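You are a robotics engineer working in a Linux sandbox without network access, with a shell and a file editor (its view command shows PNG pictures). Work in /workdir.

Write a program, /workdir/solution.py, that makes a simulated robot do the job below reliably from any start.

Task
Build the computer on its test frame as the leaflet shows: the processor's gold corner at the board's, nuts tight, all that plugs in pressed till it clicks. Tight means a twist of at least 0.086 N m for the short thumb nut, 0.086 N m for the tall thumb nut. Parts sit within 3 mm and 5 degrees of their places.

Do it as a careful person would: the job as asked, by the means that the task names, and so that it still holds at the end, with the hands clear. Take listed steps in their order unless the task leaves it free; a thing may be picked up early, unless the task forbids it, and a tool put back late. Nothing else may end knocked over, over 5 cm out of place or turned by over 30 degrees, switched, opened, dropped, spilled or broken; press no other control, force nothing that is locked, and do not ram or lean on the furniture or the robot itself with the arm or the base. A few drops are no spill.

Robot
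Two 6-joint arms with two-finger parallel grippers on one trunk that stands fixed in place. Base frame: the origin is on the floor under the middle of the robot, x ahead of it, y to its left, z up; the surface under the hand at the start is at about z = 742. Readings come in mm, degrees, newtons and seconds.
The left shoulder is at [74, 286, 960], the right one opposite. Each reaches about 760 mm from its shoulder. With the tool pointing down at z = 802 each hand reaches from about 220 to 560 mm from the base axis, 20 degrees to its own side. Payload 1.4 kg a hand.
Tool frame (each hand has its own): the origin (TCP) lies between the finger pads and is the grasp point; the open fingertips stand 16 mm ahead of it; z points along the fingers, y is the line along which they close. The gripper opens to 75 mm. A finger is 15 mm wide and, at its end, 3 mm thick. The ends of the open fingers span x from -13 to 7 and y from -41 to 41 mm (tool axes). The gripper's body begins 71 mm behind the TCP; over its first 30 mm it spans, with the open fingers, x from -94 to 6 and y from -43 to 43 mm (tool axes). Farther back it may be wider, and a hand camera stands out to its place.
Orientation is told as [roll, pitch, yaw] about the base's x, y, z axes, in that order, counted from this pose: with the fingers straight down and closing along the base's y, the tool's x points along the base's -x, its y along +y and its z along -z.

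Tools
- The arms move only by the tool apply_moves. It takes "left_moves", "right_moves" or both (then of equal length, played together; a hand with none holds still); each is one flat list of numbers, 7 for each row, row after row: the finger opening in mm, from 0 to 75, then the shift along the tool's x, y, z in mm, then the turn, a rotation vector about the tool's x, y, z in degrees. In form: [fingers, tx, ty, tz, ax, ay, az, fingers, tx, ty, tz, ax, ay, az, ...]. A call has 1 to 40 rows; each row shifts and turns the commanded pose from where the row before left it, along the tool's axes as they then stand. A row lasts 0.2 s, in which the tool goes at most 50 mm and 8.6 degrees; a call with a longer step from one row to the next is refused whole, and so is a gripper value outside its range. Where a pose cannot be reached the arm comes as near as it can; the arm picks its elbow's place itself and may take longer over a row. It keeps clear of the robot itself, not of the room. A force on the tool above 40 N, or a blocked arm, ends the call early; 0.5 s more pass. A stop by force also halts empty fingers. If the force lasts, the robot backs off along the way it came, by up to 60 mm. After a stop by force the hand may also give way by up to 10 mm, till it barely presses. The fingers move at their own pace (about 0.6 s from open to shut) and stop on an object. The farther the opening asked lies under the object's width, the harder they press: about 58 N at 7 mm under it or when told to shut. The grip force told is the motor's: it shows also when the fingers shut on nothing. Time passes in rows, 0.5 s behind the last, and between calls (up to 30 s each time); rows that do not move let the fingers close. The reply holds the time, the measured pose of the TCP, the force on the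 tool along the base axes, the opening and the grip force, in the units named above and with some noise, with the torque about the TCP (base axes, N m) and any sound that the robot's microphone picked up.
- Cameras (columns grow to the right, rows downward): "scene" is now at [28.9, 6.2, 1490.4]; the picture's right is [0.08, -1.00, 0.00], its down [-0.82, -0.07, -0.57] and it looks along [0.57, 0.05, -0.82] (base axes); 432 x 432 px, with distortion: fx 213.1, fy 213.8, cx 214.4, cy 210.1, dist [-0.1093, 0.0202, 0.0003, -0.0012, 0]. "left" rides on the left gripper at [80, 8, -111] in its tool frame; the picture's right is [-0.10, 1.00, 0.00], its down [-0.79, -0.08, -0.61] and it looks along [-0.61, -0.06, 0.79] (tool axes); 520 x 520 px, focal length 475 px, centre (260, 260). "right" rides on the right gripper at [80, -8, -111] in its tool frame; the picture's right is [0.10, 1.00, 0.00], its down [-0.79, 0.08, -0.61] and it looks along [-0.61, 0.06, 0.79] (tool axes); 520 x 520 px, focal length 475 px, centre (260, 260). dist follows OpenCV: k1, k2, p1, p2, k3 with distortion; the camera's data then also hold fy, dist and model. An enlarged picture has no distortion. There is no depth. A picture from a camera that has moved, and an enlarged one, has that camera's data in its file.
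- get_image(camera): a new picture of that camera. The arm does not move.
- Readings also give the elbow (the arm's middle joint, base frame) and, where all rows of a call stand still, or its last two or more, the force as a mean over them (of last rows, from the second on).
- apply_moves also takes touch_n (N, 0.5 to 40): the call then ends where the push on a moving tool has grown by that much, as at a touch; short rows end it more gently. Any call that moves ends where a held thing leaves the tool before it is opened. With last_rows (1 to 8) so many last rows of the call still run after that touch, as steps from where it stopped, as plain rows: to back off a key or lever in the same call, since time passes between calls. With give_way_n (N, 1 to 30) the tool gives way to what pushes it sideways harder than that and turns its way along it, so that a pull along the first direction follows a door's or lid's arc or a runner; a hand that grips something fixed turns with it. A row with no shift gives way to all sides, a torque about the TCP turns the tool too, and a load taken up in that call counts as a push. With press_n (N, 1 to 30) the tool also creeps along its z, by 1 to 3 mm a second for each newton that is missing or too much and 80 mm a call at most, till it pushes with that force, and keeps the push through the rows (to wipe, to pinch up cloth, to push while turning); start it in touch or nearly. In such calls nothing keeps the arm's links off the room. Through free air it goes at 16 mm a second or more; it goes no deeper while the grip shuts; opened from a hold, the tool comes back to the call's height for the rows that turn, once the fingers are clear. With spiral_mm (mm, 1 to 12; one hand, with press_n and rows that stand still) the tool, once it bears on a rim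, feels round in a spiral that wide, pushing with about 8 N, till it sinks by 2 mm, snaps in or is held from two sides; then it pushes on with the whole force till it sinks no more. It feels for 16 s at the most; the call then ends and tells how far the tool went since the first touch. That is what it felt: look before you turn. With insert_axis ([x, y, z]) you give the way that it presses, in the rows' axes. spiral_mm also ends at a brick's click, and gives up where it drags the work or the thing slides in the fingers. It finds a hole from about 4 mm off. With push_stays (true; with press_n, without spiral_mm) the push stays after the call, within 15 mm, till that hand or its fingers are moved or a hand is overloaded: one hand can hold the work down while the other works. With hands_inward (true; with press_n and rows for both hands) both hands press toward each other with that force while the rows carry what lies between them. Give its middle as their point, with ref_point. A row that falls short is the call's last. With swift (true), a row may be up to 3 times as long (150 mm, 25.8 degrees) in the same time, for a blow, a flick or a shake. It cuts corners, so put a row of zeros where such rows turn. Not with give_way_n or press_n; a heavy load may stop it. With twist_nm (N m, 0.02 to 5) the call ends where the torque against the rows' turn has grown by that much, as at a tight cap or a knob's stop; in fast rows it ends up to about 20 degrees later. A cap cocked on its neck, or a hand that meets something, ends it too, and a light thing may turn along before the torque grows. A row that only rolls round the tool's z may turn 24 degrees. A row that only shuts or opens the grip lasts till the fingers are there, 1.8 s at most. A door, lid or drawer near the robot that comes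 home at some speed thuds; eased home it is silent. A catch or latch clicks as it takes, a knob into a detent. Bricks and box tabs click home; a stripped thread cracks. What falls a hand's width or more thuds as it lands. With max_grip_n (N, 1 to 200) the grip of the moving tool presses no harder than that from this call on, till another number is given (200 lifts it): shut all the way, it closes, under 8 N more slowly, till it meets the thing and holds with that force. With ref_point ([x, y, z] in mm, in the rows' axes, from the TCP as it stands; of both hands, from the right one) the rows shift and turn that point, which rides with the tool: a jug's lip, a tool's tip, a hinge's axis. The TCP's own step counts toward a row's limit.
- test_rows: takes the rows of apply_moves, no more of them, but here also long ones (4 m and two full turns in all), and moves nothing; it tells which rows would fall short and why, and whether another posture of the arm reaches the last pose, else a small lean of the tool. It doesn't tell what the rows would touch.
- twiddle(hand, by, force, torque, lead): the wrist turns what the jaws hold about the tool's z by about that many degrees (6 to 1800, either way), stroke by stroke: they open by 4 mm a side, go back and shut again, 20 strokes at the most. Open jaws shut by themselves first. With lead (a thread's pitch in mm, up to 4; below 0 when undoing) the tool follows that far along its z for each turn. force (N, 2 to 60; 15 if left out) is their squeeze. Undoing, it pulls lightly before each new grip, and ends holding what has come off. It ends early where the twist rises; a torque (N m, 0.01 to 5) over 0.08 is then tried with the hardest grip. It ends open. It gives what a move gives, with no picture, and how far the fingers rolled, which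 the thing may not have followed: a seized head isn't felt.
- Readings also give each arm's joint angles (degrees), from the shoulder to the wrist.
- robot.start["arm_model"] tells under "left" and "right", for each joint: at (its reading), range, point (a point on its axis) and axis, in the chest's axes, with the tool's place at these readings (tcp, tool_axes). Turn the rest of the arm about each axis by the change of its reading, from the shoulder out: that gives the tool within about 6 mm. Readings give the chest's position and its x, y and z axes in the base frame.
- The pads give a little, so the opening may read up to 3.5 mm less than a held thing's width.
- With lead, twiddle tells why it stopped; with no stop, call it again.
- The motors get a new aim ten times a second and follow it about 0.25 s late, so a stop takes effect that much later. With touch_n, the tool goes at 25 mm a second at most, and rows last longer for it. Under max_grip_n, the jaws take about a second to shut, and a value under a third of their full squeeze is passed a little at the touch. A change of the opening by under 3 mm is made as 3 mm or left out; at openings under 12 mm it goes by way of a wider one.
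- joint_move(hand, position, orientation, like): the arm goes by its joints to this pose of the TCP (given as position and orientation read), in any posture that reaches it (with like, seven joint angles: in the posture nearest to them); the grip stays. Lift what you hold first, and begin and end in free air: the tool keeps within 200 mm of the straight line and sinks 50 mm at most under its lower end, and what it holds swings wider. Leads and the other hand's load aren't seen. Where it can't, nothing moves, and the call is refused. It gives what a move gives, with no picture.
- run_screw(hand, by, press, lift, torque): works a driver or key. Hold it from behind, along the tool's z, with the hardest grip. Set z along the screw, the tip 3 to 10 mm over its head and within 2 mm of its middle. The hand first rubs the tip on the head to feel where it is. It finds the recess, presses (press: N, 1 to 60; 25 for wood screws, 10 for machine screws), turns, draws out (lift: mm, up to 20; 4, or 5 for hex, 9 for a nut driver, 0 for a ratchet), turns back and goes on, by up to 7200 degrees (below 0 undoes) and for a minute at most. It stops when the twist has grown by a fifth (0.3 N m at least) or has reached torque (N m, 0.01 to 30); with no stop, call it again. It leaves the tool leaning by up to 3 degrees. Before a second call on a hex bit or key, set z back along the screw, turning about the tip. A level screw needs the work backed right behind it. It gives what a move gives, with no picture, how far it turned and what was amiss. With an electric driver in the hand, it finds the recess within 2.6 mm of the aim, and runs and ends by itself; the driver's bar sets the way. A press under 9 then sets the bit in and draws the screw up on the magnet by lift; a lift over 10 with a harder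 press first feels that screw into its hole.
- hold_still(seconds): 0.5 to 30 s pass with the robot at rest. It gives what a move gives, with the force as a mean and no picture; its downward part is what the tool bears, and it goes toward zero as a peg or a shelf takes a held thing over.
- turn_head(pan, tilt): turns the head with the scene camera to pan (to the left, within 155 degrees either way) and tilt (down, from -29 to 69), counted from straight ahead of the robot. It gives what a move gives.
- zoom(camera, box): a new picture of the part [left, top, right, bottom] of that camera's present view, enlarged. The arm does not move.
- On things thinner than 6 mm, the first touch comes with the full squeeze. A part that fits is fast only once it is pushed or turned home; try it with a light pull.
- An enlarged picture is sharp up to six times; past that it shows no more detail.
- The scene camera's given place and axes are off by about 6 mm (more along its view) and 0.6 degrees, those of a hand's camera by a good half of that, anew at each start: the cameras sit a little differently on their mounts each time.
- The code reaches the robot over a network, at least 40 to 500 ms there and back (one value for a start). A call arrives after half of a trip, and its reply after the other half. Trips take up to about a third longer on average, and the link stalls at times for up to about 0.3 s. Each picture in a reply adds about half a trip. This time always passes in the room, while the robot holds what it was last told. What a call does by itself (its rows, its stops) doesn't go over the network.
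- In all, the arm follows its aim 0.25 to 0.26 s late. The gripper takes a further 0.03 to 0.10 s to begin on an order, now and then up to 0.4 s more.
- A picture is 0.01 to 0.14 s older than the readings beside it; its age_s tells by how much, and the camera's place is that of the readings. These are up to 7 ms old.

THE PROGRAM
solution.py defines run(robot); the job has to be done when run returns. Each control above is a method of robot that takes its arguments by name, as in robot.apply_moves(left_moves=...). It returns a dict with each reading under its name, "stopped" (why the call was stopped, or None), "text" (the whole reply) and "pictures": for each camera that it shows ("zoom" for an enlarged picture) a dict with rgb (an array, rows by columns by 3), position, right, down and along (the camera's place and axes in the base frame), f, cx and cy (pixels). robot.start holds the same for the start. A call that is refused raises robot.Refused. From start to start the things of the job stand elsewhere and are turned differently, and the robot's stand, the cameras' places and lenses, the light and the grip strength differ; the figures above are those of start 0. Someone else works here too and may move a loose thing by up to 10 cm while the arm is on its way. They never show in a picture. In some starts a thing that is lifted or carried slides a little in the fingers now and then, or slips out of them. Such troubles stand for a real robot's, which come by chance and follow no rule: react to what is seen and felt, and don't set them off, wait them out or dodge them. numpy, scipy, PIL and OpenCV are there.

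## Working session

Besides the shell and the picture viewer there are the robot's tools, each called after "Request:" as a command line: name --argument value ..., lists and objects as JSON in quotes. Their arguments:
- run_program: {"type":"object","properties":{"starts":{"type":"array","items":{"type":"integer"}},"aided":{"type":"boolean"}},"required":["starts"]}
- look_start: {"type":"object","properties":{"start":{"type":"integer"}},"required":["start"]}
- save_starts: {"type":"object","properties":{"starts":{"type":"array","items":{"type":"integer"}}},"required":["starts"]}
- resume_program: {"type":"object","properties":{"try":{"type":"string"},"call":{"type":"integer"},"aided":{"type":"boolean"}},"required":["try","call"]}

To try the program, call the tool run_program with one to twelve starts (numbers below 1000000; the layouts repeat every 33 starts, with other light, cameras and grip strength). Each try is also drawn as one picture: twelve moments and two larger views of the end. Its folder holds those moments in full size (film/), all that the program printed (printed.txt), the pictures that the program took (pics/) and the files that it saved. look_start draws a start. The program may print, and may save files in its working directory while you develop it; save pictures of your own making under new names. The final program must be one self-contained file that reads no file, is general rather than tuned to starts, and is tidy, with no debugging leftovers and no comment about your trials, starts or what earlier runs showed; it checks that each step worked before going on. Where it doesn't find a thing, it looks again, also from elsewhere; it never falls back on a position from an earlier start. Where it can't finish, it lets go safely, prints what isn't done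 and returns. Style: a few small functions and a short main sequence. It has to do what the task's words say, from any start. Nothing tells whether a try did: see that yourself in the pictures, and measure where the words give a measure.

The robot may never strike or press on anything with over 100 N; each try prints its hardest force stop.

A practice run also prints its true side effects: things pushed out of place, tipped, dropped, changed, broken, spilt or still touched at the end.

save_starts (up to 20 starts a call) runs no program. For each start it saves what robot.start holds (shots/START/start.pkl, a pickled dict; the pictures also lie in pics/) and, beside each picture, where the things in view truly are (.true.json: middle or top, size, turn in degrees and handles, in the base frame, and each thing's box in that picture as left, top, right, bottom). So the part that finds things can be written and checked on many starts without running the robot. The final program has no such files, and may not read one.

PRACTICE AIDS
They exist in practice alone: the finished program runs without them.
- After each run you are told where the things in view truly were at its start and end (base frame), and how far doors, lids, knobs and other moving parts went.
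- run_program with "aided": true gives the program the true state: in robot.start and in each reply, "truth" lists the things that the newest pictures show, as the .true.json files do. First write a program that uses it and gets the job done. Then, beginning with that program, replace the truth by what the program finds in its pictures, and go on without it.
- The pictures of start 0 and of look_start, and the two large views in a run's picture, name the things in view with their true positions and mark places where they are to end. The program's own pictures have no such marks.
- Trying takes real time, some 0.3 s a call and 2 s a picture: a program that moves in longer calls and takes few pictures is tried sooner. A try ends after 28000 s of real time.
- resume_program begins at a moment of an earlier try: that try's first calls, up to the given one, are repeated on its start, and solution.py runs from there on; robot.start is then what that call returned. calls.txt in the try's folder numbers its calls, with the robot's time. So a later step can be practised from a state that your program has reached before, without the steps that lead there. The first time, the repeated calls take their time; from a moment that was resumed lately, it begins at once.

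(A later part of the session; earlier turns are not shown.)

```bash
cd /workdir; cp -r src exp/src_v4; cat src/10_geom.py src/20_models.py
```

```text
"""Builds the computer on its test frame."""
import collections
import contextlib
import functools
import itertools
import re

import cv2
import numpy as np
from scipy.spatial import ConvexHull
from scipy.spatial.transform import Rotation

# ---------------------------------------------------------------- poses (4 x 4, mm and degrees)

inv, norm = np.linalg.inv, np.linalg.norm
X, Y, Z = np.eye(3)


def shift(x=0., y=0., z=0.):
    pose = np.eye(4)
    pose[:3, 3] = x, y, z
    return pose


def turn(x=0., y=0., z=0.):
    pose = np.eye(4)
    pose[:3, :3] = cv2.Rodrigues(np.radians([x, y, z]))[0]
    return pose


def turn_of(pose):
    return Rotation.from_matrix(pose[:3, :3]).as_rotvec(degrees=True)


def yaw_of(pose):
    return np.degrees(np.arctan2(pose[1, 0], pose[0, 0]))


def tilt_of(pose):
    return np.degrees(np.arccos(np.clip(pose[2, 2], -1, 1)))


def apply(pose, points):
    return np.asarray(points, float) @ pose[:3, :3].T + pose[:3, 3]


def about(point, step):
    """The motion that turns by step[3:] about the point and shifts by step[:3]."""
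    return shift(*(point + step[:3])) @ turn(*step[3:]) @ shift(*-point)


def step_to(a, b):
    """Shift and turn, in the outer axes, that lead from pose a to pose b."""
    return np.r_[b[:3, 3] - a[:3, 3], turn_of(b @ inv(a))]


def unit(v):
    return v / np.maximum(norm(v, axis=-1, keepdims=True), 1e-9)


# ---------------------------------------------------------------- shapes, made of convex solids

class Solid:
    def __init__(self, points, colour):
        self.points, self.colour = np.array(points, float), np.array(colour, float)
        self.box = np.array(list(itertools.product(*zip(self.points.min(0), self.points.max(0)))))
        hull = ConvexHull(self.points)
        self.planes = np.unique(hull.equations.round(5) + 0., axis=0)
        normal = hull.equations[:, :3]
        edges = [(np.delete(hull.simplices[f], k), normal[[f, g]]) for f, row in enumerate(hull.neighbors)
                 for k, g in enumerate(row) if f < g and normal[f] @ normal[g] < .9999]
        self.edges, self.faces = map(np.array, zip(*edges))

    def moved(self, pose):
        return Solid(apply(pose, self.points), self.colour)


def block(x0, x1, y0, y1, z0, z1, colour):
    return [Solid(list(itertools.product((x0, x1), (y0, y1), (z0, z1))), colour)]


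def box(x, y, width, depth, z0, z1, colour):
    return block(x - width / 2, x + width / 2, y - depth / 2, y + depth / 2, z0, z1, colour)


def rod(x, y, width, z0, z1, colour, top=None, sides=16):
    a = np.arange(sides) * 2 * np.pi / sides
    return [Solid([(x + d / 2 * np.cos(t), y + d / 2 * np.sin(t), z)
                   for d, z in ((width, z0), (top or width, z1)) for t in a], colour)]


def pin(x, y, width, z0, z1, colour):
    return rod(x, y, width, z0, z1 - width / 4, colour) + rod(x, y, width, z1 - width / 4, z1, colour, width / 2)


def slot(x, y, width, depth, z0, z1, wall, colour):
    return sum((box(x + s * (width - wall) / 2, y, wall, depth, z0, z1, colour)
                + box(x, y + s * (depth - wall) / 2, width - 2 * wall, wall, z0, z1, colour) for s in (-1, 1)), [])


def plate(outline, z0, z1, colour):
    return [Solid([(x, y, z) for z in (z0, z1) for x, y in outline], colour)]


def dots(solids, spacing):
    """Points spread over the edges and faces of a shape."""
    found = []
    for solid in solids:
        for corners in solid.points[ConvexHull(solid.points).simplices]:
            n = int(norm(corners - corners[[1, 2, 0]], axis=1).max() / spacing * 1.5) + 1
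            found += [np.array([(i, j, n - i - j) for i in range(n + 1) for j in range(n + 1 - i)]) @ corners / n]
    found = np.concatenate(found)
    corners = np.concatenate([solid.points for solid in solids])
    return np.r_[corners, found[np.unique(np.round(found / spacing), axis=0, return_index=True)[1]]]


def distance_to(solids, points):
    """How far the points are from a shape, at least; negative inside it."""
    return np.min([(points @ s.planes[:, :3].T + s.planes[:, 3]).max(-1) for s in solids], 0)


def placed(pose, solids):
    return [solid.moved(pose) for solid in solids]


# ---------------------------------------------------------------- the things (x to the right, y to the back, as on the leaflet)

GREEN, RED, WHITE, BLACK, BLUE = (45, 105, 60), (175, 40, 35), (225, 222, 212), (42, 42, 44), (40, 75, 160)
STEEL, BRASS, ORANGE, YELLOW = (165, 170, 175), (175, 140, 50), (215, 115, 40), (230, 205, 45)
GREY, MAT, SHADE, MIRROR = (185, 185, 187), (85, 140, 185), (9, 9, 9), (60, 95, 70)
DARK, COPPER, ZINC, TEAL, NAVY = (62, 64, 70), (205, 135, 60), (150, 152, 155), (65, 130, 135), (45, 60, 120)

HOLES = (-75.1, 75.3), (75.2, 75.3), (-63.1, -77), (45.1, -77)
SOCKET = shift(12, -11.7)
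BOARD_SHAPE = (box(0, 0, 170, 170, -1.7, 0, GREEN) + sum((rod(x, y, 4.9, -1, .05, BLACK) for x, y in HOLES), [])
         + block(-42, 58, 60.4, 84.4, 0, 32.3, MIRROR) + block(-42, 58, 60.4, 84.4, 32.3, 32.8, STEEL)
         + slot(-46.1, -11.8, 8.3, 140, 0, 6, 1.7, RED) + slot(72.2, -11.8, 8.3, 140, 0, 6, 1.7, RED)
         + slot(-78.2, -7.8, 8.3, 90, 0, 7.9, 1.7, WHITE) + slot(-22, 40.3, 28.3, 7.8, 0, 6.9, 1.6, BLUE)
         + slot(-18, -73.9, 26.1, 9.1, 0, 6.9, 1.6, BLACK)
         + rod(46.1, 42.3, 10.2, 0, 1.8, WHITE) + rod(46.1, 42.3, 2.7, 1.8, 7, BRASS)
         + plate([(-20.2, -28.4), (-20.2, -44), (-4.6, -44)], 0, .1, YELLOW)
         + sum((rod(-33.1, y, 5.9, 0, 6.4, MIRROR) + rod(-33.1, y, 5.9, 6.4, 6.7, GREY) for y in (-19.8, -10.8, -1.8, 7.2)), [])
         + placed(SOCKET, box(0, 0, 44.7, 44.7, 0, 2.7, BLACK))
         + sum((placed(SOCKET @ turn(0, 0, a), box(0, 20.8, 44.7, 3.1, 2.7, 5.3, WHITE)
                       + box(20.8, 15.1, 3.1, 8.3, 2.7, 5.3, WHITE) + box(-20.8, 15.1, 3.1, 8.3, 2.7, 5.3, WHITE)
                       + rod(0, 45, 8, 0, 6.5, MIRROR) + rod(0, 45, 8, 6.5, 6.8, STEEL) + rod(0, 45, 4, 6.8, 16.5, GREY))
                for a in (0, 180)), []))

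BOARD_SEAT = shift(-38.6, 4.7, 15.6)
FRAME = (box(0, 0, 307, 219.7, -3, 0, (150, 150, 158))
         + placed(BOARD_SEAT, sum((rod(x, y, 8.4, -15.6, -1.7, BRASS) + pin(x, y, 3.9, -1.7, top, BRASS)
                                   for (x, y), top in zip(HOLES, (7.3, 3, 3, 7.3))), []))
         + sum((rod(x, 100.1, 10.6, 0, 12.4, BRASS) + pin(x, 100.1, 5.9, 12.4, 19.5, BRASS) for x in (-144, 144)), [])
         + slot(78.1, -37.1, 14.1, 77.3, 0, 25.3, 1.8, ORANGE) + slot(78.1, 47.1, 14.1, 77.3, 0, 25.3, 1.8, ORANGE)
         + slot(128.1, 5.1, 47.6, 157.6, 0, 14.3, 3.2, (20, 20, 20)) + slot(102.1, -97.3, 22.7, 14.7, 0, 12, 4, BLUE)
         + rod(68, -97.3, 15.7, 0, 8.3, BLACK) + rod(68, -97.3, 10.8, 8.3, 9.7, GREY))


def tray(x0, x1, y0, y1):
    return block(x0, x1, y0, y1, -3, 0, GREY) + block(x0 + 1, x1 - 1, y0 + 1, y1 - 1, -6, -3, BLACK)


LEFT_TRAY = (tray(-100, 100, -260, 90) + box(-55, 0, 10, 140, 0, 14, ZINC) + box(55, 0, 10, 140, 0, 14, ZINC)
             + rod(55, -172, 3, 0, 4.6, ZINC, sides=8) + box(55, -230, 24, 24, 0, 8, ZINC)
             + sum((rod(x, -125, 3.6, 0, 10.6, ZINC, sides=8) + rod(x, -230, 3.6, 0, 4.7, ZINC, sides=8) for x in (-75, -25)), [])
             + slot(55, -122, 19, 11.5, 0, 11, 2, ZINC) + slot(-10, -178, 29, 8, 0, 10.6, 2, ZINC)
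             + slot(-70, -178, 27, 10.2, 0, 7, 2, ZINC))
RIGHT_TRAY = (tray(-20, 190, -175, 195) + slot(90, 0, 21.5, 137, 0, 24, 2, ZINC)
              + sum((slot(x, 0, 12.8, 139.8, 0, 18, 2, ZINC) + slot(x * 45 / 42, 145, 13.9, 77, 0, 20, 2, ZINC) for x in (0, 42)), []))

# The mat in the base's axes, from its front left corner, and the room to keep out of beside and behind it.
TABLE_TOP, MAT_WIDTH, MAT_DEPTH = 742, 821, 448
TABLE = (block(0, 600, -MAT_WIDTH, 0, -20, 0, MAT) + block(0, 600, 0, 400, -20, 0, (140, 140, 150))
         + block(62, 400, 20, 400, 0, 33, ORANGE) + block(MAT_DEPTH + 39, 650, -MAT_WIDTH, 400, 0, 200, WHITE)
         + sum((block(MAT_DEPTH + d, 600, -415, 30, 0, 1.7 * d + 25, WHITE) for d in (0, 15, 30, 45)), []))

CHEST_FRONT = 168
CHEST = block(0, CHEST_FRONT, -420, 420, 795, 852, DARK) + rod(60, 300, 110, 852, 1000, DARK) + rod(60, -300, 110, 852, 1000, DARK)
TIP = 16.3


def taper(*levels):
    """A shape through rectangles that are given as (z, xs, ys)."""
    rings = [[(x, y, z) for x in xs for y in ys] for z, xs, ys in levels]
    return [Solid(a + b, SHADE) for a, b in zip(rings, rings[1:])]


# A finger as the cameras see it, and the room that it takes.
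FINGER = taper((13.7, (-6, 6), (0, 2.9)), (-11.7, (-27.3, 5.6), (.6, 7.6)), (-51, (-65.5, 6.4), (3.4, 23.3)), (-70, (-84, 9), (3.4, 23.3)))
FINGER_BULK = taper((TIP, (-7, 7), (0, 3)), (10, (-9, 7), (0, 3.2)), (-11.7, (-29, 7), (.6, 7.8)), (-38, (-58, 7), (2.5, 18.5)),
                    (-48, (-82, 7), (3.4, 22.5)), (-59, (-97, 8), (3.4, 26)), (-70, (-99, 9), (3.4, 28)))
FINGERS = FINGER, placed(np.diag([1., -1, 1, 1]), FINGER)
PALM = block(-96, 11, -50, 50, -100, -70, SHADE) + taper((-47, (-80, -70), (-47, 47)), (-59, (-97, -70), (-47, 47)), (-70, (-99, -70), (-47, 47)))
WRIST = rod(-44, 0, 70, -200, -100, SHADE, sides=8) + block(0, 96, -22, 22, -128, -97, SHADE)
MOUNT = {'left': shift(80.05, 8.1, -111.3) @ turn(-28.48, -31.42, 91.8),
         'right': shift(80.35, -8.15, -111.75) @ turn(-30.56, -27.75, 81.11)}


def gripper(pose, gap):
    return [(FINGERS[0], pose @ shift(y=gap / 2)), (FINGERS[1], pose @ shift(y=-gap / 2)), (PALM, pose)]
```

```bash
cd /workdir; cat src/25_parts.py src/30_vision.py
```

```text
class Kind:
    """A kind of part, with its origin under its middle.

    folds: how many turns about its z leave it as it is. pinches: where it can be taken, as (point, closing axis, width).
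    rests: the poses in which it can lie on a level top. entry: how far above its seat it first touches.
    clicks: whether it plugs in. twins: the turns after which only its colours tell that it has been turned. weight: in N."""

    def __init__(self, name, solids, folds, pinches, rests, entry, clicks=True, twins=(), weight=0.):
        self.name, self.solids, self.pinches, self.entry = name, solids, pinches, entry
        self.clicks, self.twins, self.weight = clicks, twins, weight
        self.turns = np.array([turn(z=a) for a in np.arange(folds) * 360 / folds])
        self.points = np.concatenate([solid.points for solid in solids])
        self.dots, self.sole = dots(solids, 6), self.points[self.points[:, 2] < self.points[:, 2].min() + .3]
        corners = self.points[ConvexHull(self.points).vertices]
        self.feet = np.r_[corners[::len(corners) // 24 + 1], self.dots[::len(self.dots) // 30 + 1]]
        self.middle, self.size = (self.points.min(0) + self.points.max(0)) / 2, norm(np.ptp(self.points, axis=0))
        self.ups = np.concatenate([(rest @ self.turns)[:, 2, :3] for rest in [UP, *rests]])
        self.rests = [shift(*-apply(rest, self.middle)[:2], -apply(rest, self.points)[:, 2].min()) @ rest for rest in rests]

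    def within(self, points):
        low, high = points.min(0), points.max(0)
        near = [solid for solid in self.solids if (solid.box[0] < high).all() and (solid.box[-1] > low).all()]
        return distance_to(near or self.solids[:1], points) < 0


def nut(name, height, lean, entry, colour):
    solids = rod(0, 0, 10, 0, height - 11, colour) + rod(0, 0, 16, height - 11, height, colour) + rod(0, 0, 4.6, -.1, height + .1, BLACK)
    pinches = [((0, 0, height - 5), Y, 16)] + [((0, 0, z), Y, 10) for z in (.5, 11, 20) if z < height - 11]
    pinches += [((0, 0, height / 2), Z, height)]
    return Kind(name, solids, 24, pinches, [UP, turn(y=90 - lean), OVER], entry, False)


UP, OVER, FLAT, FLIPPED = turn(), turn(y=180), turn(y=90), turn(y=-90)
BOARD = Kind('main board', BOARD_SHAPE, 1, [((8, 72.4, 22), Y, 24), ((12, -11.7, 3.2), Y, 44.7), ((12, 3.4, 3.2), X, 44.7)],
             [UP], 6.6, False, weight=3.7)
NUTS = SHORT_NUT, TALL_NUT = nut('short thumb nut', 20, 0, 7.1, BRASS), nut('tall thumb nut', 42, 5, 6.4, BLUE)
PROCESSOR = Kind('processor', box(0, 0, 37.6, 37.6, 0, 1, GREEN) + box(0, 0, 36, 36, 1, 4, GREY) + box(7, 7, 10.2, 10.2, 4, 4.1, (115, 115, 118))
                 + plate([(-17, -17), (-17, -2.8), (-2.8, -17)], 4, 4.1, YELLOW),
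                 1, [((0, 0, z), axis, 37) for z in (1.6, 2.4) for axis in (X, Y)], [UP, OVER], 2.4, False, [turn(z=a) for a in (90, 180, 270)])
BEEPER = Kind('beeper', rod(0, 0, 12, 0, 16, BLACK) + rod(0, 0, 9, 16, 16.1, WHITE), 24,
              [((0, 0, z), Y, 12) for z in (10, 1, -1.5)] + [((0, 0, 8), Z, 16)], [UP, FLAT, OVER], 5.2, twins=[shift(z=16) @ OVER])
CARD = Kind('wireless card', box(0, 0, 1.7, 22, 0, 7, BRASS) + box(0, 0, 1.7, 22, 7, 28, BLUE) + box(0, 0, 3.3, 18, 10.7, 23.8, GREY),
            2, [((0, 0, 20), X, 3.3), ((0, 0, 20), Y, 22)], [FLAT], 6)
CELL = Kind('coin cell', placed(shift(z=10) @ turn(y=90), rod(0, 0, 20, -1.6, 1.6, GREY, sides=20)),
            2, [((0, 0, 14), X, 3.2), ((0, 0, 10), Y, 20)], [FLAT], 6)
MEMORY = Kind('memory module', box(0, 0, 1.3, 132.2, 0, 7, BRASS) + box(0, 0, 5.9, 132.2, 7, 34, RED) + box(0, 0, 5.9, 120, 34, 37, WHITE),
              2, [((0, y, 28), X, 5.9) for y in (0, -45, 45)] + [((0, y, 18.5), Z, 37) for y in (-40, 40)], [FLAT], 5)
COOLER = Kind('finned cooler', box(0, 0, 15.8, 105.7, 0, 2.2, COPPER) + box(0, 0, 58, 58, 3, 27.7, STEEL)
              + sum((rod(0, 45 * s, 5.5, 0, 2.3, DARK) + rod(25 * s, 25 * s, 3, 27.7, 34.5, GREY, sides=8) for s in (-1, 1)), []),
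              2, [((*off * np.cross(axis, Z)[:2], 17), axis, 58) for axis in (X, Y) for off in (0, -18, 18)], [UP], 8.5, False)
FAN = Kind('cooler fan', box(0, 0, 60, 60, 0, 15, BLACK) + rod(0, 0, 54, -.05, 15.05, (150, 80, 35), sides=20) + rod(0, 0, 25, 1, 15.1, ORANGE)
           + sum((rod(x, y, 5, -.1, 15.1, SHADE, sides=8) for x in (-25.2, 25.2) for y in (-25.2, 25.2)), []),
           4, [((0, y, 8), X, 60) for y in (0, -20, 20)], [UP], 6.8)
GRAPHICS = Kind('graphics card', box(0, 0, 1.8, 130.4, 8, 69, NAVY) + block(-13.6, -.9, -60.3, 60.3, 10, 66.6, DARK)
                + box(0, 0, 1.7, 84, 0, 8, BRASS) + box(-7.35, 0, 4.2, 99, 66.6, 66.7, (100, 180, 235)),
                1, [((-6.35, y, 56), X, 14.5) for y in (0, -40, 40)] + [((-6.35, y, 38.5), Z, 60) for y in (-53, 53)], [FLAT, FLIPPED], 7, weight=1.5)
SUPPLY = Kind('power supply', box(0, 0, 40, 150, 0, 81, DARK), 2, [((0, y, 66), X, 40) for y in (0, -45, 45)], [UP], 14.3, False, weight=5.8)
DRIVE = Kind('solid state drive', box(0, 0, 6.8, 70, 0, 100, BLACK) + box(0, 0, 7, 57, 41, 55, GREY) + box(0, 0, 7, 57, 55, 92, TEAL),
             2, [((0, 0, z), X, 7) for z in (86, 50)] + [((0, 0, 60), Y, 70)], [FLAT], 25.3)
AERIAL = Kind('aerial', rod(0, 0, 12, 0, 21, BLACK) + rod(0, 0, 12, 21, 108, BLACK, 7.6),
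              24, [((0, 0, z), Y, 13 - z / 20) for z in (95, 65, 35)], [turn(y=91)], 5.6)
STICK = Kind('boot stick', box(0, 0, 4.5, 12, 0, 13, STEEL) + box(0, 0, 8, 17.3, 13, 50, YELLOW),
             2, [((0, 0, z), axis, width) for z in (41, 22) for axis, width in ((X, 8), (Y, 17.3))], [FLAT], 10)
POSTS = [(*apply(BOARD_SEAT, (x, y, 0))[:2], 6) for x, y in HOLES] + [(x, 100.1, 6) for x in (-144, 144)]
TEST_FRAME = Kind('test frame', FRAME, 1, [(post, axis, 8.5 + 2 * (post[1] > 100)) for post in POSTS for axis in (X, Y)]
                  + [((78.1, y, 16), X, 14.1) for y in (-50, 60)], [UP], 0, False)

# Where the parts stand on the trays.
LEFT_HOMES = [(BOARD, shift(z=15.7)), (PROCESSOR, shift(55, -230, 8) @ turn(z=90)), (STICK, shift(55, -122) @ turn(z=90)),
              (CARD, shift(-10, -178) @ turn(z=90)), (CELL, shift(-70, -178) @ turn(z=90))]
RIGHT_HOMES = [(MEMORY, shift()), (MEMORY, shift(42)), (GRAPHICS, shift(96.6)), (DRIVE, shift(0, 145)), (DRIVE, shift(45, 145)),
               (AERIAL, shift(105, 160)), (AERIAL, shift(160, 160))]
STRAYS = [SUPPLY, FAN, COOLER, TALL_NUT, TALL_NUT, SHORT_NUT, SHORT_NUT, BEEPER]

# The leaflet's steps: each part, whether it goes on the board or on the frame, and its seat there.
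STEPS = [(BOARD, False, BOARD_SEAT), *[(SHORT_NUT, False, BOARD_SEAT @ shift(*HOLES[k])) for k in (0, 3)],
         (PROCESSOR, True, SOCKET @ shift(z=3.4)), (BEEPER, True, shift(46.1, 42.3, 1.8)),
         (CARD, True, shift(-22, 40.3, 1) @ turn(z=90)), (CELL, True, shift(-18, -73.9, 1) @ turn(z=90)),
         (MEMORY, True, shift(-46.1, -11.8, 1)), (MEMORY, True, shift(72.2, -11.8, 1)), (COOLER, True, SOCKET @ shift(z=8)),
         (TALL_NUT, True, SOCKET @ shift(0, 45, 10.2)), (TALL_NUT, True, SOCKET @ shift(0, -45, 10.2)),
         (FAN, True, SOCKET @ shift(z=35.5)), (GRAPHICS, True, shift(-78.2, -7.8, 1)), (SUPPLY, False, shift(128.1, 5.1)),
         (DRIVE, False, shift(78.1, 47.1)), (DRIVE, False, shift(78.1, -37.1)), (STICK, False, shift(102.1, -97.3, 2) @ turn(z=90)),
         (AERIAL, False, shift(-144, 100.1, 12.4)), (AERIAL, False, shift(144, 100.1, 12.4))]


# ---------------------------------------------------------------- seeing: shapes fitted to the edges in pictures

class View:
    """A picture with its camera, that camera's pose and the pose that the robot tells for it."""

    def __init__(self, picture, camera):
        u, _, v = np.linalg.svd(np.stack([picture[k] for k in ('right', 'down', 'along')], 1))
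        self.told = shift(*picture['position'])
        self.told[:3, :3] = u @ v
        self.camera, self.pose = camera, camera.pose()
        self.f, self.centre = picture['f'], np.array([picture['cx'], picture['cy']]) + PIXEL
        self.rgb = cv2.GaussianBlur(np.float32(picture['rgb']), (0, 0), .7)
        self.size = np.array(self.rgb.shape[1::-1])

    def project(self, points):
        p = (points - self.pose[:3, 3]) @ self.pose[:3, :3]
        return self.centre + self.f * p[..., :2] / np.maximum(p[..., 2:], 1.), p[..., 2]

    def rays(self, pixels):
        flat = (np.asarray(pixels) - self.centre) / self.f
        return np.concatenate([flat, np.ones_like(flat[..., :1])], -1) @ self.pose[:3, :3].T

    def on_level(self, pixels, z):
        rays = self.rays(pixels)
        return self.pose[:3, 3] + rays * (z - self.pose[2, 3]) / rays[..., 2:]

    def shows(self, pixels, margin=2):
        return ((pixels > margin) & (pixels < self.size - 1 - margin)).all(-1)


PIXEL = -.5


def read_at(image, pixels):
    return cv2.remap(image, np.float32(pixels), None, cv2.INTER_LINEAR, borderMode=cv2.BORDER_REPLICATE)


def cast(view, scene, pixels):
    """Depth, number of the body and colour that the scene, a list of (solids, pose), shows at these pixels."""
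    rays = view.rays(pixels)
    nearness, owner, colour = np.zeros(len(rays)), np.full(len(rays), -1), np.zeros((len(rays), 3))
    for number, (solids, pose) in enumerate(scene):
        eye, local = apply(inv(pose), view.pose[:3, 3]), rays @ pose[:3, :3]
        corners, depth = view.project(apply(pose, [solid.box for solid in solids]))
        low, high, cut = corners.min(1), corners.max(1), depth.min(1) <= 1
        overlaps = ((low <= pixels.max(0)) & (high >= pixels.min(0))).all(1)
        for k in np.flatnonzero((depth.max(1) > 1) & (cut | overlaps)):
            solid, (u, v) = solids[k], pixels.T
            chosen = np.flatnonzero(cut[k] | (u >= low[k, 0]) & (u <= high[k, 0]) & (v >= low[k, 1]) & (v <= high[k, 1]))
            side = solid.planes[:, :3] @ eye + solid.planes[:, 3] + 1e-9
            if not len(chosen) or side.max() < 0:
                continue
            w = -(solid.planes[:, :3] / side[:, None]) @ local[chosen].T
            front = w[side > 0]
            hit = front.min(0) > np.maximum(w[side < 0].max(0), nearness[chosen])
            up = (solid.planes[side > 0, :3] @ pose[2, :3])[front[:, hit].argmin(0)]
            chosen = chosen[hit]
            nearness[chosen], owner[chosen] = front[:, hit].min(0), number
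            colour[chosen] = solid.colour * (.7 + .3 * up[:, None])
    return 1 / np.maximum(nearness, 1e-5), owner, colour


def outline(view, bodies, others=(), spacing=5.):
    """Points on the bodies' visible edges, with each edge's normal in the picture and the colours on both sides."""
    ends, who = [], []
    for number, (solids, pose) in enumerate(bodies):
        eye = apply(inv(pose), view.pose[:3, 3])
        for solid in solids:
            edge = solid.points[solid.edges]
            front = (solid.faces * (eye - edge[:, :1])).sum(2) > 0
            sharp = (solid.faces[:, 0] * solid.faces[:, 1]).sum(1) < .7
            keep = (front[:, 0] != front[:, 1]) | (front[:, 0] & sharp)
            ends.append(apply(pose, edge[keep]))
            who += [number] * keep.sum()
    ends, who = np.concatenate(ends), np.array(who)
    depth = np.maximum(view.project(ends)[1].mean(1), 60)
    count = np.cumsum(norm(ends[:, 1] - ends[:, 0], axis=1) * view.f / depth / spacing)
    marks = np.arange(.5, count[-1])
    index = np.searchsorted(count, marks)
    part = 1 - (count[index] - marks) / np.diff(count, prepend=0)[index]
    along = ends[index, 1] - ends[index, 0]
    points = ends[index, 0] + part[:, None] * along
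    pixels, depth = view.project(points)
    tangent = view.project(points + .1 * unit(along))[0] - pixels
    keep = view.shows(pixels) & (depth > 20) & (norm(tangent, axis=1) > .03 * view.f / np.maximum(depth, 20))
    if not keep.any():
        return np.zeros((0, 3)), np.zeros((0, 2)), np.zeros((2, 0, 3)), np.zeros(0, bool)
    points, pixels, depth, who = points[keep], pixels[keep], depth[keep], who[index][keep]
    normals = unit(tangent[keep])[:, ::-1] * [1, -1]
    far, owner, colour = (v.reshape(2, len(points), *v.shape[1:]) for v in cast(
        view, list(bodies) + list(others), np.concatenate([pixels - 1.2 * normals, pixels + 1.2 * normals])))
    slack = 1 + 6 * depth / view.f
    hidden = (far < depth - 3 * slack).any(0) | ((owner != who) & (owner >= 0) & (far < depth - slack)).any(0)
    keep = ~hidden & ((owner == who) & (abs(far - depth) < 3 * slack)).any(0) & (norm(colour[1] - colour[0], axis=1) > 8)
    known = (owner >= 0).all(0)
    return points[keep], normals[keep], colour[:, keep], known[keep]


def edge_evidence(view, pixels, normals, colours, known, reach):
    """Along each normal, the offsets of the picture's edges and how well each suits the expected colours."""
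    offsets = np.arange(-reach - 2., reach + 3)
    strip = read_at(view.rgb, pixels[:, None] + offsets[:, None] * normals[:, None])
    change = (strip[:, 2:] - strip[:, :-2]) / (12 + (strip[:, 2:] + strip[:, :-2]).mean(2, keepdims=True) * .06)
    expected = unit(colours[1] - colours[0])[:, None]
    size, fitting = norm(change, axis=2), (change * expected).sum(2)
    strength = np.where(known[:, None], np.maximum(.7 * fitting + .3 * size, .25 * size), size)
    before, here, after = strength[:, :-2], strength[:, 1:-1], strength[:, 2:]
    peak = (here > before) & (here >= after)
    fine = .5 * (after - before) / np.maximum(2 * here - before - after, 1e-6)
    return offsets[2:-2] + peak * fine, peak * here ** 2 / (here ** 2 + .5)


def slopes(view, points, normals, pivot):
    """How far each edge moves in the picture per mm of shift and per degree of turn about the pivot."""
    pixels, depth = view.project(points)
    push = np.c_[view.f * normals, -((pixels - view.centre) * normals).sum(1)] / depth[:, None] @ view.pose[:3, :3].T
    return np.c_[push, np.radians(np.cross(points - pivot, push))]


def fit(view, bodies, others, pivot, spread, reaches, start, spacing):
    """The motion about the pivot that lays the bodies on their edges, its information matrix and each edge's support.

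    The spread is the covariance of that motion beforehand."""
    prior = inv(spread)
    total, information, support = np.zeros(6) if start is None else start, prior, np.zeros(0)
    for reach in reaches:
        motion = about(pivot, total)
        points, normals, colours, known = outline(view, [(s, motion @ p) for s, p in bodies], others, spacing)
        if len(points) < 5:
            return total, prior, np.zeros(0)
        slope = slopes(view, points, normals, pivot + total[:3])
        offsets, quality = edge_evidence(view, view.project(points)[0], normals, colours, known, reach)
        step, rows = np.zeros(6), np.arange(len(points))
        for width in np.geomspace(reach * .7, max(1., reach / 5), 8):
            weight = quality / (1 + ((offsets - (slope @ step)[:, None]) / width) ** 2) ** 2
            best = weight.argmax(1)
            support = weight[rows, best]
            weighted = slope.T * support / (width ** 2 * max(2, len(rows) / 100))
            information = weighted @ slope + prior
            step = np.linalg.solve(information, weighted @ offsets[rows, best] - prior @ total)
        total = np.r_[total[:3] + step[:3], turn_of(turn(*step[3:]) @ turn(*total[3:]))]
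    return total, information, support


def orientation_field(view, blur):
    """Per pixel, the doubled angle of the edge there as a vector that is the longer the clearer the edge."""
    gx, gy = (cv2.Sobel(view.rgb, cv2.CV_32F, *d) / (48 + .24 * view.rgb.mean(2, keepdims=True)) for d in ((1, 0), (0, 1)))
    xx, yy, xy = (gx * gx).sum(2), (gy * gy).sum(2), (gx * gy).sum(2)
    return cv2.GaussianBlur(np.dstack([xx - yy, 2 * xy]) / (xx + yy + 1)[..., None], (0, 0), blur)


def colour_match(seen, expected):
    """From 0 to 1, how well colours agree when light and shade are allowed for."""
    seen, expected = np.log(seen + 25), np.log(expected + 25)
    gap = seen - expected
    level = gap.mean(-1)
    return np.exp(-((gap - level[..., None]) ** 2).sum(-1) / .12 - level ** 2 / .5)


def slide(field, pixels, weights, reach):
    """The mean of weights times field over the pixels, for every shift of them by up to reach."""
    padded = np.pad(field, ((reach, reach), (reach, reach), (0, 0)))
    total = np.zeros((2 * reach + 1, 2 * reach + 1), np.float32)
    for (u, v), w in zip(np.rint(pixels).astype(int), np.float32(weights)):
        total += padded[v:v + 2 * reach + 1, u:u + 2 * reach + 1] @ w
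    return total / max(len(pixels), 1)


def candidates(view, points, normals, pivot, spread, reach, count):
    """The likeliest motions about the pivot, from sliding these edges over the picture and turning them as is most in doubt."""
    field, found = orientation_field(view, 2.), []
    slope = np.array([slopes(view, points, np.tile(d, (len(points), 1)), pivot) for d in np.eye(2)])
    slope, warp = np.concatenate(slope), np.concatenate(slope - slope.mean(1, keepdims=True))
    gain = np.linalg.solve(slope.T @ slope / len(slope) + inv(spread), slope.T / len(slope))
    root = np.linalg.cholesky(spread)
    _, sizes, modes = np.linalg.svd(warp @ root / len(points) ** .5, full_matrices=False)
    notch, turns = root @ modes[0] * 6 / sizes[0], min(int(sizes[0] / 2.4 + .5), 12)
    for start in notch * np.arange(-turns, turns + 1)[:, None]:
        pixels = view.project(apply(about(pivot, start), points))[0]
        seen = view.shows(pixels)
        x, y = (normals[seen] @ turn(z=-start[3:] @ view.pose[:3, 2])[:2, :2]).T
        score = slide(field, pixels[seen], np.c_[x * x - y * y, 2 * x * y], reach)
        for v, u in np.argwhere((score == cv2.dilate(score, np.ones((9, 9)))) & (score > max(.6 * score.max(), 0))):
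            step = start + gain @ np.repeat([u - reach, v - reach], len(points))
            found.append((score[v, u] * (1 - .3 * np.hypot(u - reach, v - reach) ** 2 / reach ** 2), step))
    return [step for _, step in sorted(found, key=lambda f: -f[0])[:count]]


def locate(view, bodies, others, pivot, spread):
    """Like fit, with a search first where the bodies may be more than a few pixels from where they are expected."""
    points, normals, _, _ = outline(view, bodies, others)
    if len(points) < 6:
        return np.zeros(6), inv(spread), np.zeros(0)
    every = slice(None, None, 1 + len(points) // 250)
    slope = slopes(view, points[every], normals[every], pivot)
    reach = int(min(2.8 * np.percentile((slope @ spread * slope).sum(1), 90) ** .5, 110))
    starts = [None] + (candidates(view, points[every], normals[every], pivot, spread, reach, 3) if reach > 8 else [])
    spacing = np.clip(len(points) / 30, 2.5, 7)
    tries = [fit(view, bodies, others, pivot, spread, (8, 5), start, spacing) for start in starts]
    best = max(tries, key=lambda t: t[2].sum() / max(len(t[2]), 3.5 * len(points) / spacing) - .003 * t[0] @ inv(spread) @ t[0])
    return fit(view, bodies, others, pivot, spread, (4, 3), best[0], min(spacing, 4))
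```

```bash
cd /workdir; cat src/50_world.py src/57_room.py src/40_kin.py
```

```text
# ---------------------------------------------------------------- what is where: one Kalman filter over things, hands and cameras

def lever(point, pivot):
    """Restates a small motion about a point as one about the pivot."""
    matrix = np.eye(6)
    matrix[:3, 3:] = np.radians(np.cross(np.eye(3), pivot - point)).T
    return matrix


def both(pose):
    return np.kron(np.eye(2), pose[:3, :3])


class Thing:
    """A shape whose pose is known, within some doubt, in the axes of the thing that carries it."""

    def __init__(self, world, name, solids, parent=None, local=None, doubt=(0,) * 6):
        self.world, self.name, self.solids = world, name, solids
        self.parent, self.local = parent, np.eye(4) if local is None else local
        self.states = world.admit(self, doubt)

    def base(self):
        return self.parent.pose() if self.parent else np.eye(4)

    def pose(self):
        return self.base() @ self.local

    def place(self):
        return self.pose()[:3, 3]

    def levers(self, pivot):
        """How the thing moves about the pivot with each of the filter's states."""
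        matrix = self.parent.levers(pivot) if self.parent else np.zeros((6, len(self.world.doubt)))
        matrix[:, self.states] += lever(self.place(), pivot) @ both(self.base())
        return matrix

    def correct(self, change):
        self.local = about(self.local[:3, 3], change[self.states]) @ self.local

    def loosen(self, doubt, axes=None, pivot=None):
        """Adds doubt: mm and degrees along the axes of a pose (the base's if none), about a pivot (the thing's origin)."""
        spread = both(self.base()).T @ (np.eye(6) if pivot is None else lever(pivot, self.place()))
        spread = spread @ both(np.eye(4) if axes is None else axes) * doubt
        self.world.doubt[self.states, self.states] += spread @ spread.T

    def unsettle(self):
        """Allows for a push or a slip that has moved the thing."""
        if isinstance(self.parent, Hand):
            self.loosen((3, .3, 3, 1, 12, 1), self.base(), self.parent.place())
        elif self.parent:
            self.parent.unsettle()
        else:
            self.loosen((5, 5, .2, .05, .05, 2))

    def settle(self, parent, local, doubt):
        """Forgets where the thing was and takes it to be at this pose on the parent."""
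        self.parent, self.local = parent, local
        self.world.doubt[self.states] = self.world.doubt[:, self.states] = 0
        self.loosen(doubt, self.pose())

    def hand_to(self, parent):
        """From now on the thing, where it is, moves with this parent (None: it stands on the table)."""
        pose, change = self.pose(), np.eye(len(self.world.doubt))
        relative = self.levers(pose[:3, 3]) - (parent.levers(pose[:3, 3]) if parent else 0)
        self.parent = parent
        self.local = inv(self.base()) @ pose
        change[self.states] = both(self.base()).T @ relative
        self.world.doubt = change @ self.world.doubt @ change.T

    def bodies(self):
        return [(self.solids, self.pose())] if self.solids else []

    def rides_on(self, other):
        return self is other or bool(self.parent) and self.parent.rides_on(other)


class Hand(Thing):
    """A gripper. Its pose is the reading, corrected for errors of the tool, the joints, the stand and for passing play."""

    PLAY = np.array([1.4, 1.4, 1.4, .25, .25, .25])
    DOUBT = np.r_[[2] * 3, [1.5] * 3, [.6, 1, 1, 2.5, 1.5, 2], [4] * 3, [.4] * 3, PLAY]

    def __init__(self, world, side):
        super().__init__(world, side, None, doubt=self.DOUBT)
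        self.side, self.shoulder = side, np.array([60, 300 * SIDE[side], 960.])
        self.errors, self.gap, self.joints = np.zeros((4, 6)), 75., None
        self.camera = Thing(world, side, None, self, MOUNT[side], (3, 1.7, 3.7, .3, .3, .3))

    def take(self, reading):
        """Takes in a new reading; the farther the arm has gone, the less of its play is as it was."""
        if self.joints is not None:
            keep = np.exp(-norm(step_to(chain(self.side, self.joints)[0], reading) * [1, 1, 1, 3, 3, 3]) / 250)
            doubt, play = self.world.doubt, slice(self.states.stop - 6, self.states.stop)
            self.errors[3] *= keep
            doubt[play] *= keep
            doubt[:, play] *= keep
            doubt[play, play] += np.diag(self.PLAY ** 2 * (1 - keep ** 2))
        self.joints = joints_for(self.side, reading)
        self.local = self.pose_at(self.joints)

    def pose_at(self, joints):
        tool, offsets, stand, play = self.errors
        pose = about(self.shoulder, stand) @ chain(self.side, joints + offsets)[0] @ about(0 * Z, tool)
        return about(pose[:3, 3], play) @ pose

    def joints_at(self, poses):
        """What the joints will read when the tool truly is at a pose, or at each of many."""
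        tool, offsets, stand, play = self.errors
        plain = inv(about(0 * Z, play)) @ poses
        plain[..., :3, 3] = poses[..., :3, 3] - play[:3]
        return joints_for(self.side, inv(about(self.shoulder, stand)) @ plain @ inv(about(0 * Z, tool))) - offsets

    def levers(self, pivot):
        matrix = np.zeros((6, len(self.world.doubt)))
        matrix[:, self.states] = lever(self.place(), pivot) @ np.hstack(
            [both(self.local), jacobian(self.side, self.joints), lever(self.shoulder, self.place()), np.eye(6)])
        return matrix

    def unsettle(self):
        play = slice(self.states.stop - 6, self.states.stop)
        self.world.doubt[play, play] += np.diag(self.PLAY * 2) ** 2

    def forget(self):
        """Forgets what has been learnt of the errors."""
        self.world.doubt[self.states] = self.world.doubt[:, self.states] = self.errors[:] = 0
        self.world.doubt[self.states, self.states] = np.diag(self.DOUBT ** 2)
        self.local = self.pose_at(self.joints)

    def correct(self, change):
        self.errors += change[self.states].reshape(4, 6)
        self.local = self.pose_at(self.joints)

    def bodies(self):
        return gripper(self.local, self.gap)


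class World:
    FLOOR = np.diag([.15, .15, .15, .05, .05, .05]) ** 2

    def __init__(self):
        self.things, self.doubt = [], np.zeros((0, 0))

    def admit(self, thing, doubt):
        known = len(self.doubt)
        self.doubt = np.pad(self.doubt, (0, len(doubt)))
        self.doubt[known:, known:] = np.diag(np.square(doubt))
        self.things.append(thing)
        return slice(known, len(self.doubt))

    def bodies(self, without=()):
        return [body for thing in self.things if thing not in without for body in thing.bodies()]

    def spread(self, thing, other, pivot):
        """The levers and the covariance of one thing's motion against another's."""
        levers = thing.levers(pivot) - other.levers(pivot)
        return levers, levers @ self.doubt @ levers.T + self.FLOOR

    def learn(self, levers, spread, motion, information):
        gain = self.doubt @ levers.T @ inv(spread)
        self.doubt = self.doubt - gain @ (spread - inv(information)) @ gain.T
        self.doubt = (self.doubt + self.doubt.T) / 2
        for thing in self.things:
            thing.correct(gain @ motion)

    def impose(self, thing, other, pose, doubt, axes):
        """Learns that a thing is at a pose, as seen from another, within a doubt along and about the axes of a third pose."""
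        pivot, step = axes[:3, 3], pose @ inv(thing.pose())
        levers, spread = self.spread(thing, other, pivot)
        weight = both(axes) / np.square(doubt) @ both(axes).T
        information = weight + inv(spread)
        self.learn(levers, spread, np.linalg.solve(information, weight @ np.r_[apply(step, pivot) - pivot, turn_of(step)]), information)

    def observe(self, view, thing, whole=None, bodies=None, firm=False):
        """Fits a thing, with all that rides on it or on the whole, to the view and learns from it if the edges are there.

        If they are few, and unless firm, it tries again with more doubt.
        Gives their support: 0 if it is too poor, None if too little is in sight."""
        camera, group = view.camera, [other for other in self.things if other.rides_on(whole or thing)]
        bodies = bodies or [body for other in group for body in other.bodies()]
        view.pose, best, total = camera.pose(), (0, self.doubt.copy(), None), 0
        for least, handicap in ((.24, 1), (.42, .73)):
            levers, spread = self.spread(thing, camera, thing.place())
            motion, information, support = locate(view, bodies, self.bodies(group), thing.place(), spread)
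            merit = support.mean() if len(support) >= 12 else None
            if merit and merit > max(least, best[0] / handicap) and support.sum() > total:
                best = merit, self.doubt.copy(), (levers, spread, motion, information)
            if merit is None or merit > .42 or firm:
                break
            total = support.sum()
            thing.unsettle()
            if camera.parent:
                camera.parent.unsettle()
        _, self.doubt, found = best
        if not found:
            return merit and 0.
        self.learn(*found)
        view.pose = camera.pose()
        return best[0]


# ---------------------------------------------------------------- room to move

FINGER_DOTS = [dots(FINGER_BULK[:2], 4), dots(FINGER_BULK[2:4], 10), dots(FINGER_BULK[4:], 20)]
PALM_DOTS, BODY_DOTS, WRIST_MIDDLE = dots(PALM, 12), dots(PALM + WRIST, 22), np.array([-44, 0, -100])


def opening_for(width):
    return float(np.clip(width + 11, 15, 75))


def hand_dots(gap):
    """Points on the gripper in three groups, from the fingertips back."""
    tips, middle, roots = (np.r_[p + gap / 2 * Y, p * [1, -1, 1] - gap / 2 * Y] for p in FINGER_DOTS)
    return tips, middle, np.r_[roots, BODY_DOTS]


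def apart(first, second):
    """For pairs of tool poses, each given with its arm's shoulder, about how near the middles of the two arms come."""
    spines = []
    for shoulder, poses in (first, second):
        points = [poses[..., :3, :] @ (*WRIST_MIDDLE - back * Z, 1) for back in (0, 35, 70, 140)]
        elbow = .6 * shoulder + .4 * points[2] + 190 * Z
        spines.append(np.stack(points + [points[3] + part * (elbow - points[3]) for part in (.25, .5, .75, 1)], -2))
    return norm(spines[0][..., None, :] - spines[1][..., None, :, :], axis=-1).min((-1, -2))


class Heights:
    """The height of everything on the table, as a map; whatever clears it can also be lifted straight up."""

    CORNER, CELL, SHAPE = np.array([0, -800]), 1.25, (680, 1280)

    def __init__(self, bodies):
        self.maps = {0: np.full(self.SHAPE, TABLE_TOP - 30, np.float32)}
        for points in sorted((apply(pose, s.points) for solids, pose in bodies for s in solids), key=lambda p: p[:, 2].max()):
            corners = cv2.convexHull(np.int32((points[:, :2] - self.CORNER)[:, ::-1] / self.CELL * 16))
            cv2.fillConvexPoly(self.maps[0], corners, float(points[:, 2].max()), shift=4)

    def at(self, points, margin=0):
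        """The greatest height within the margin of each point; with a margin below 0, the least."""
        if margin not in self.maps:
            disc = cv2.getStructuringElement(cv2.MORPH_ELLIPSE, (2 * round(abs(margin) / self.CELL) + 1,) * 2)
            self.maps[margin] = (cv2.dilate if margin > 0 else cv2.erode)(self.maps[0], disc)
        cells = np.clip((points[..., :2] - self.CORNER) / self.CELL + .5, 0, np.array(self.SHAPE) - 1).astype(int)
        return self.maps[margin][cells[..., 0], cells[..., 1]]

    def headroom(self, poses, points, margin):
        """For each pose, how far the points, taken that much wider, are above everything."""
        moved = np.float32(points) @ np.float32(poses[:, :3, :3]).transpose(0, 2, 1) + np.float32(poses[:, None, :3, 3])
        return (moved[..., 2] - self.at(moved, margin)).min(1)

    def sight(self, points, eyes):
        """Points on the lines of sight from some points to each of many eyes, and the share of the lines that is blocked."""
        lines = points[:, None] + unit(eyes - points.mean(0))[:, None, None] * np.arange(12, 200, 4)[:, None]
        return lines, (self.at(lines, 2) > lines[..., 2]).any(2).mean(1)

    def squeeze(self, poses, gap):
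        """For each pose, a cost for how little room the gripper has there; infinite where it would touch."""
        cost = np.zeros(len(poses))
        for points, least, margins, prices in zip(hand_dots(gap), (.4, 2, 4), ((1.3, 4), (2.5, 5, 9), (4, 9, 18)), ((1.2,), (1.5, .7), (1.5, .7))):
            free = np.flatnonzero(np.isfinite(cost))
            room = self.headroom(poses[free], points, margins[0])
            cost[free] += np.where(room < least, np.inf, least / np.maximum(room, least))
            free = free[room >= least]
            cost[free] += sum(price * (self.headroom(poses[free], points, margin) < 0) for margin, price in zip(margins[1:], prices))
        return cost


# ---------------------------------------------------------------- the arms' geometry

SIDE = {'left': 1, 'right': -1}
RANGES = np.array([[-148, 173], [-88, 118], [25, 172], [-88, 88], [2, 178], [-118, 118]])
STIFFNESS = np.array([80, 80, 80, 12, 10, 10])  # N m per radian
DRAG = np.array([.13, .38, .14, .08, .27, .15])  # degrees by which friction holds each joint back


def joints_for(side, poses):
    """The six joint angles that put the tool at a pose (or at each of many); the arm is stretched out where it is too far."""
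    s, x, y, z = SIDE[side], poses[..., :3, 0], poses[..., :3, 1], poses[..., :3, 2]
    wrist = poses[..., :3, 3] - 166.4 * z - 44 * x - [60, 300 * s, 960]
    heading = np.arctan2(wrist[..., 1], wrist[..., 0])
    ahead = unit(wrist * [1, 1, 0])
    pitch = np.arctan2((z * ahead).sum(-1), z[..., 2]) % (2 * np.pi)
    r, h = (wrist * ahead).sum(-1) - 20 - 73.8 * np.sin(pitch), wrist[..., 2] - 73.8 * np.cos(pitch)
    bend = np.arccos(np.clip((r * r + h * h - 264 ** 2 - 252.2 ** 2) / (2 * 264 * 252.2), -1, np.cos(np.radians(12))))
    shoulder = np.arctan2(r, h) - np.arctan2(252.2 * np.sin(bend), 264 + 252.2 * np.cos(bend))
    elbow = bend + np.radians(13.76)
    k = np.cos(pitch)[..., None] * ahead - np.sin(pitch)[..., None] * Z
    sway = np.arcsin(np.clip(np.cross(ahead, z)[..., 2], -1, 1))
    return np.degrees(np.stack([-s * heading, shoulder, elbow, pitch - shoulder - elbow, np.pi / 2 + s * sway,
                                s * np.arctan2((k * y).sum(-1), (k * x).sum(-1))], -1))


def strain(joints):
    """A cost that grows as the joints near the ends of their ranges; infinite where they leave no room for corrections."""
    room = np.minimum(joints - RANGES[:, 0], RANGES[:, 1] - joints)
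    return np.where(room.min(-1) < 4, np.inf, (6 / np.maximum(room, 4) ** 2 * [4, 4, 30, 4, 4, 4]).sum(-1))


def chain(side, joints):
    """The tool's pose at these joint angles (or at each set of many), and each joint's place and axis."""
    s, angles = SIDE[side], np.moveaxis(np.radians(joints - np.array([0, 0, 0, 0, 90, 0])), -1, 0)[..., None, None]
    pose, places, axes = shift(60, 300 * s, 960) + 0 * angles[0], [], []
    for offset, axis, angle in zip((0 * X, 20 * X, 264 * Z, 245 * Z - 60 * X, 73.8 * Z, 0 * X), (-s * Z, Y, Y, Y, -s * X, -s * Z), angles):
        (x, y, z), pose = axis, pose @ shift(*offset)
        places.append(pose[..., :3, 3])
        axes.append(pose[..., :3, :3] @ axis)
        skew = np.array([[0, -z, y, 0], [z, 0, -x, 0], [-y, x, 0, 0], [0, 0, 0, 0]])
        pose = pose @ (np.eye(4) + np.sin(angle) * skew + (1 - np.cos(angle)) * (skew @ skew))
    return pose @ shift(44, 0, 166.4), np.stack(places, -2), np.stack(axes, -2)


def jacobian(side, joints):
    """Shift (mm) and turn (degrees) of the tool per degree of each joint."""
    pose, places, axes = chain(side, joints)
    return np.c_[np.radians(np.cross(axes, pose[:3, 3] - places)), axes].T


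def lead(side, joints, force, point):
    """By how many degrees the commanded joints have to lead the joints for the hand to push with a force at a point."""
    _, places, axes = chain(side, joints)
    return np.degrees(np.cross(axes, point - places) @ force / 1000 / STIFFNESS)
```

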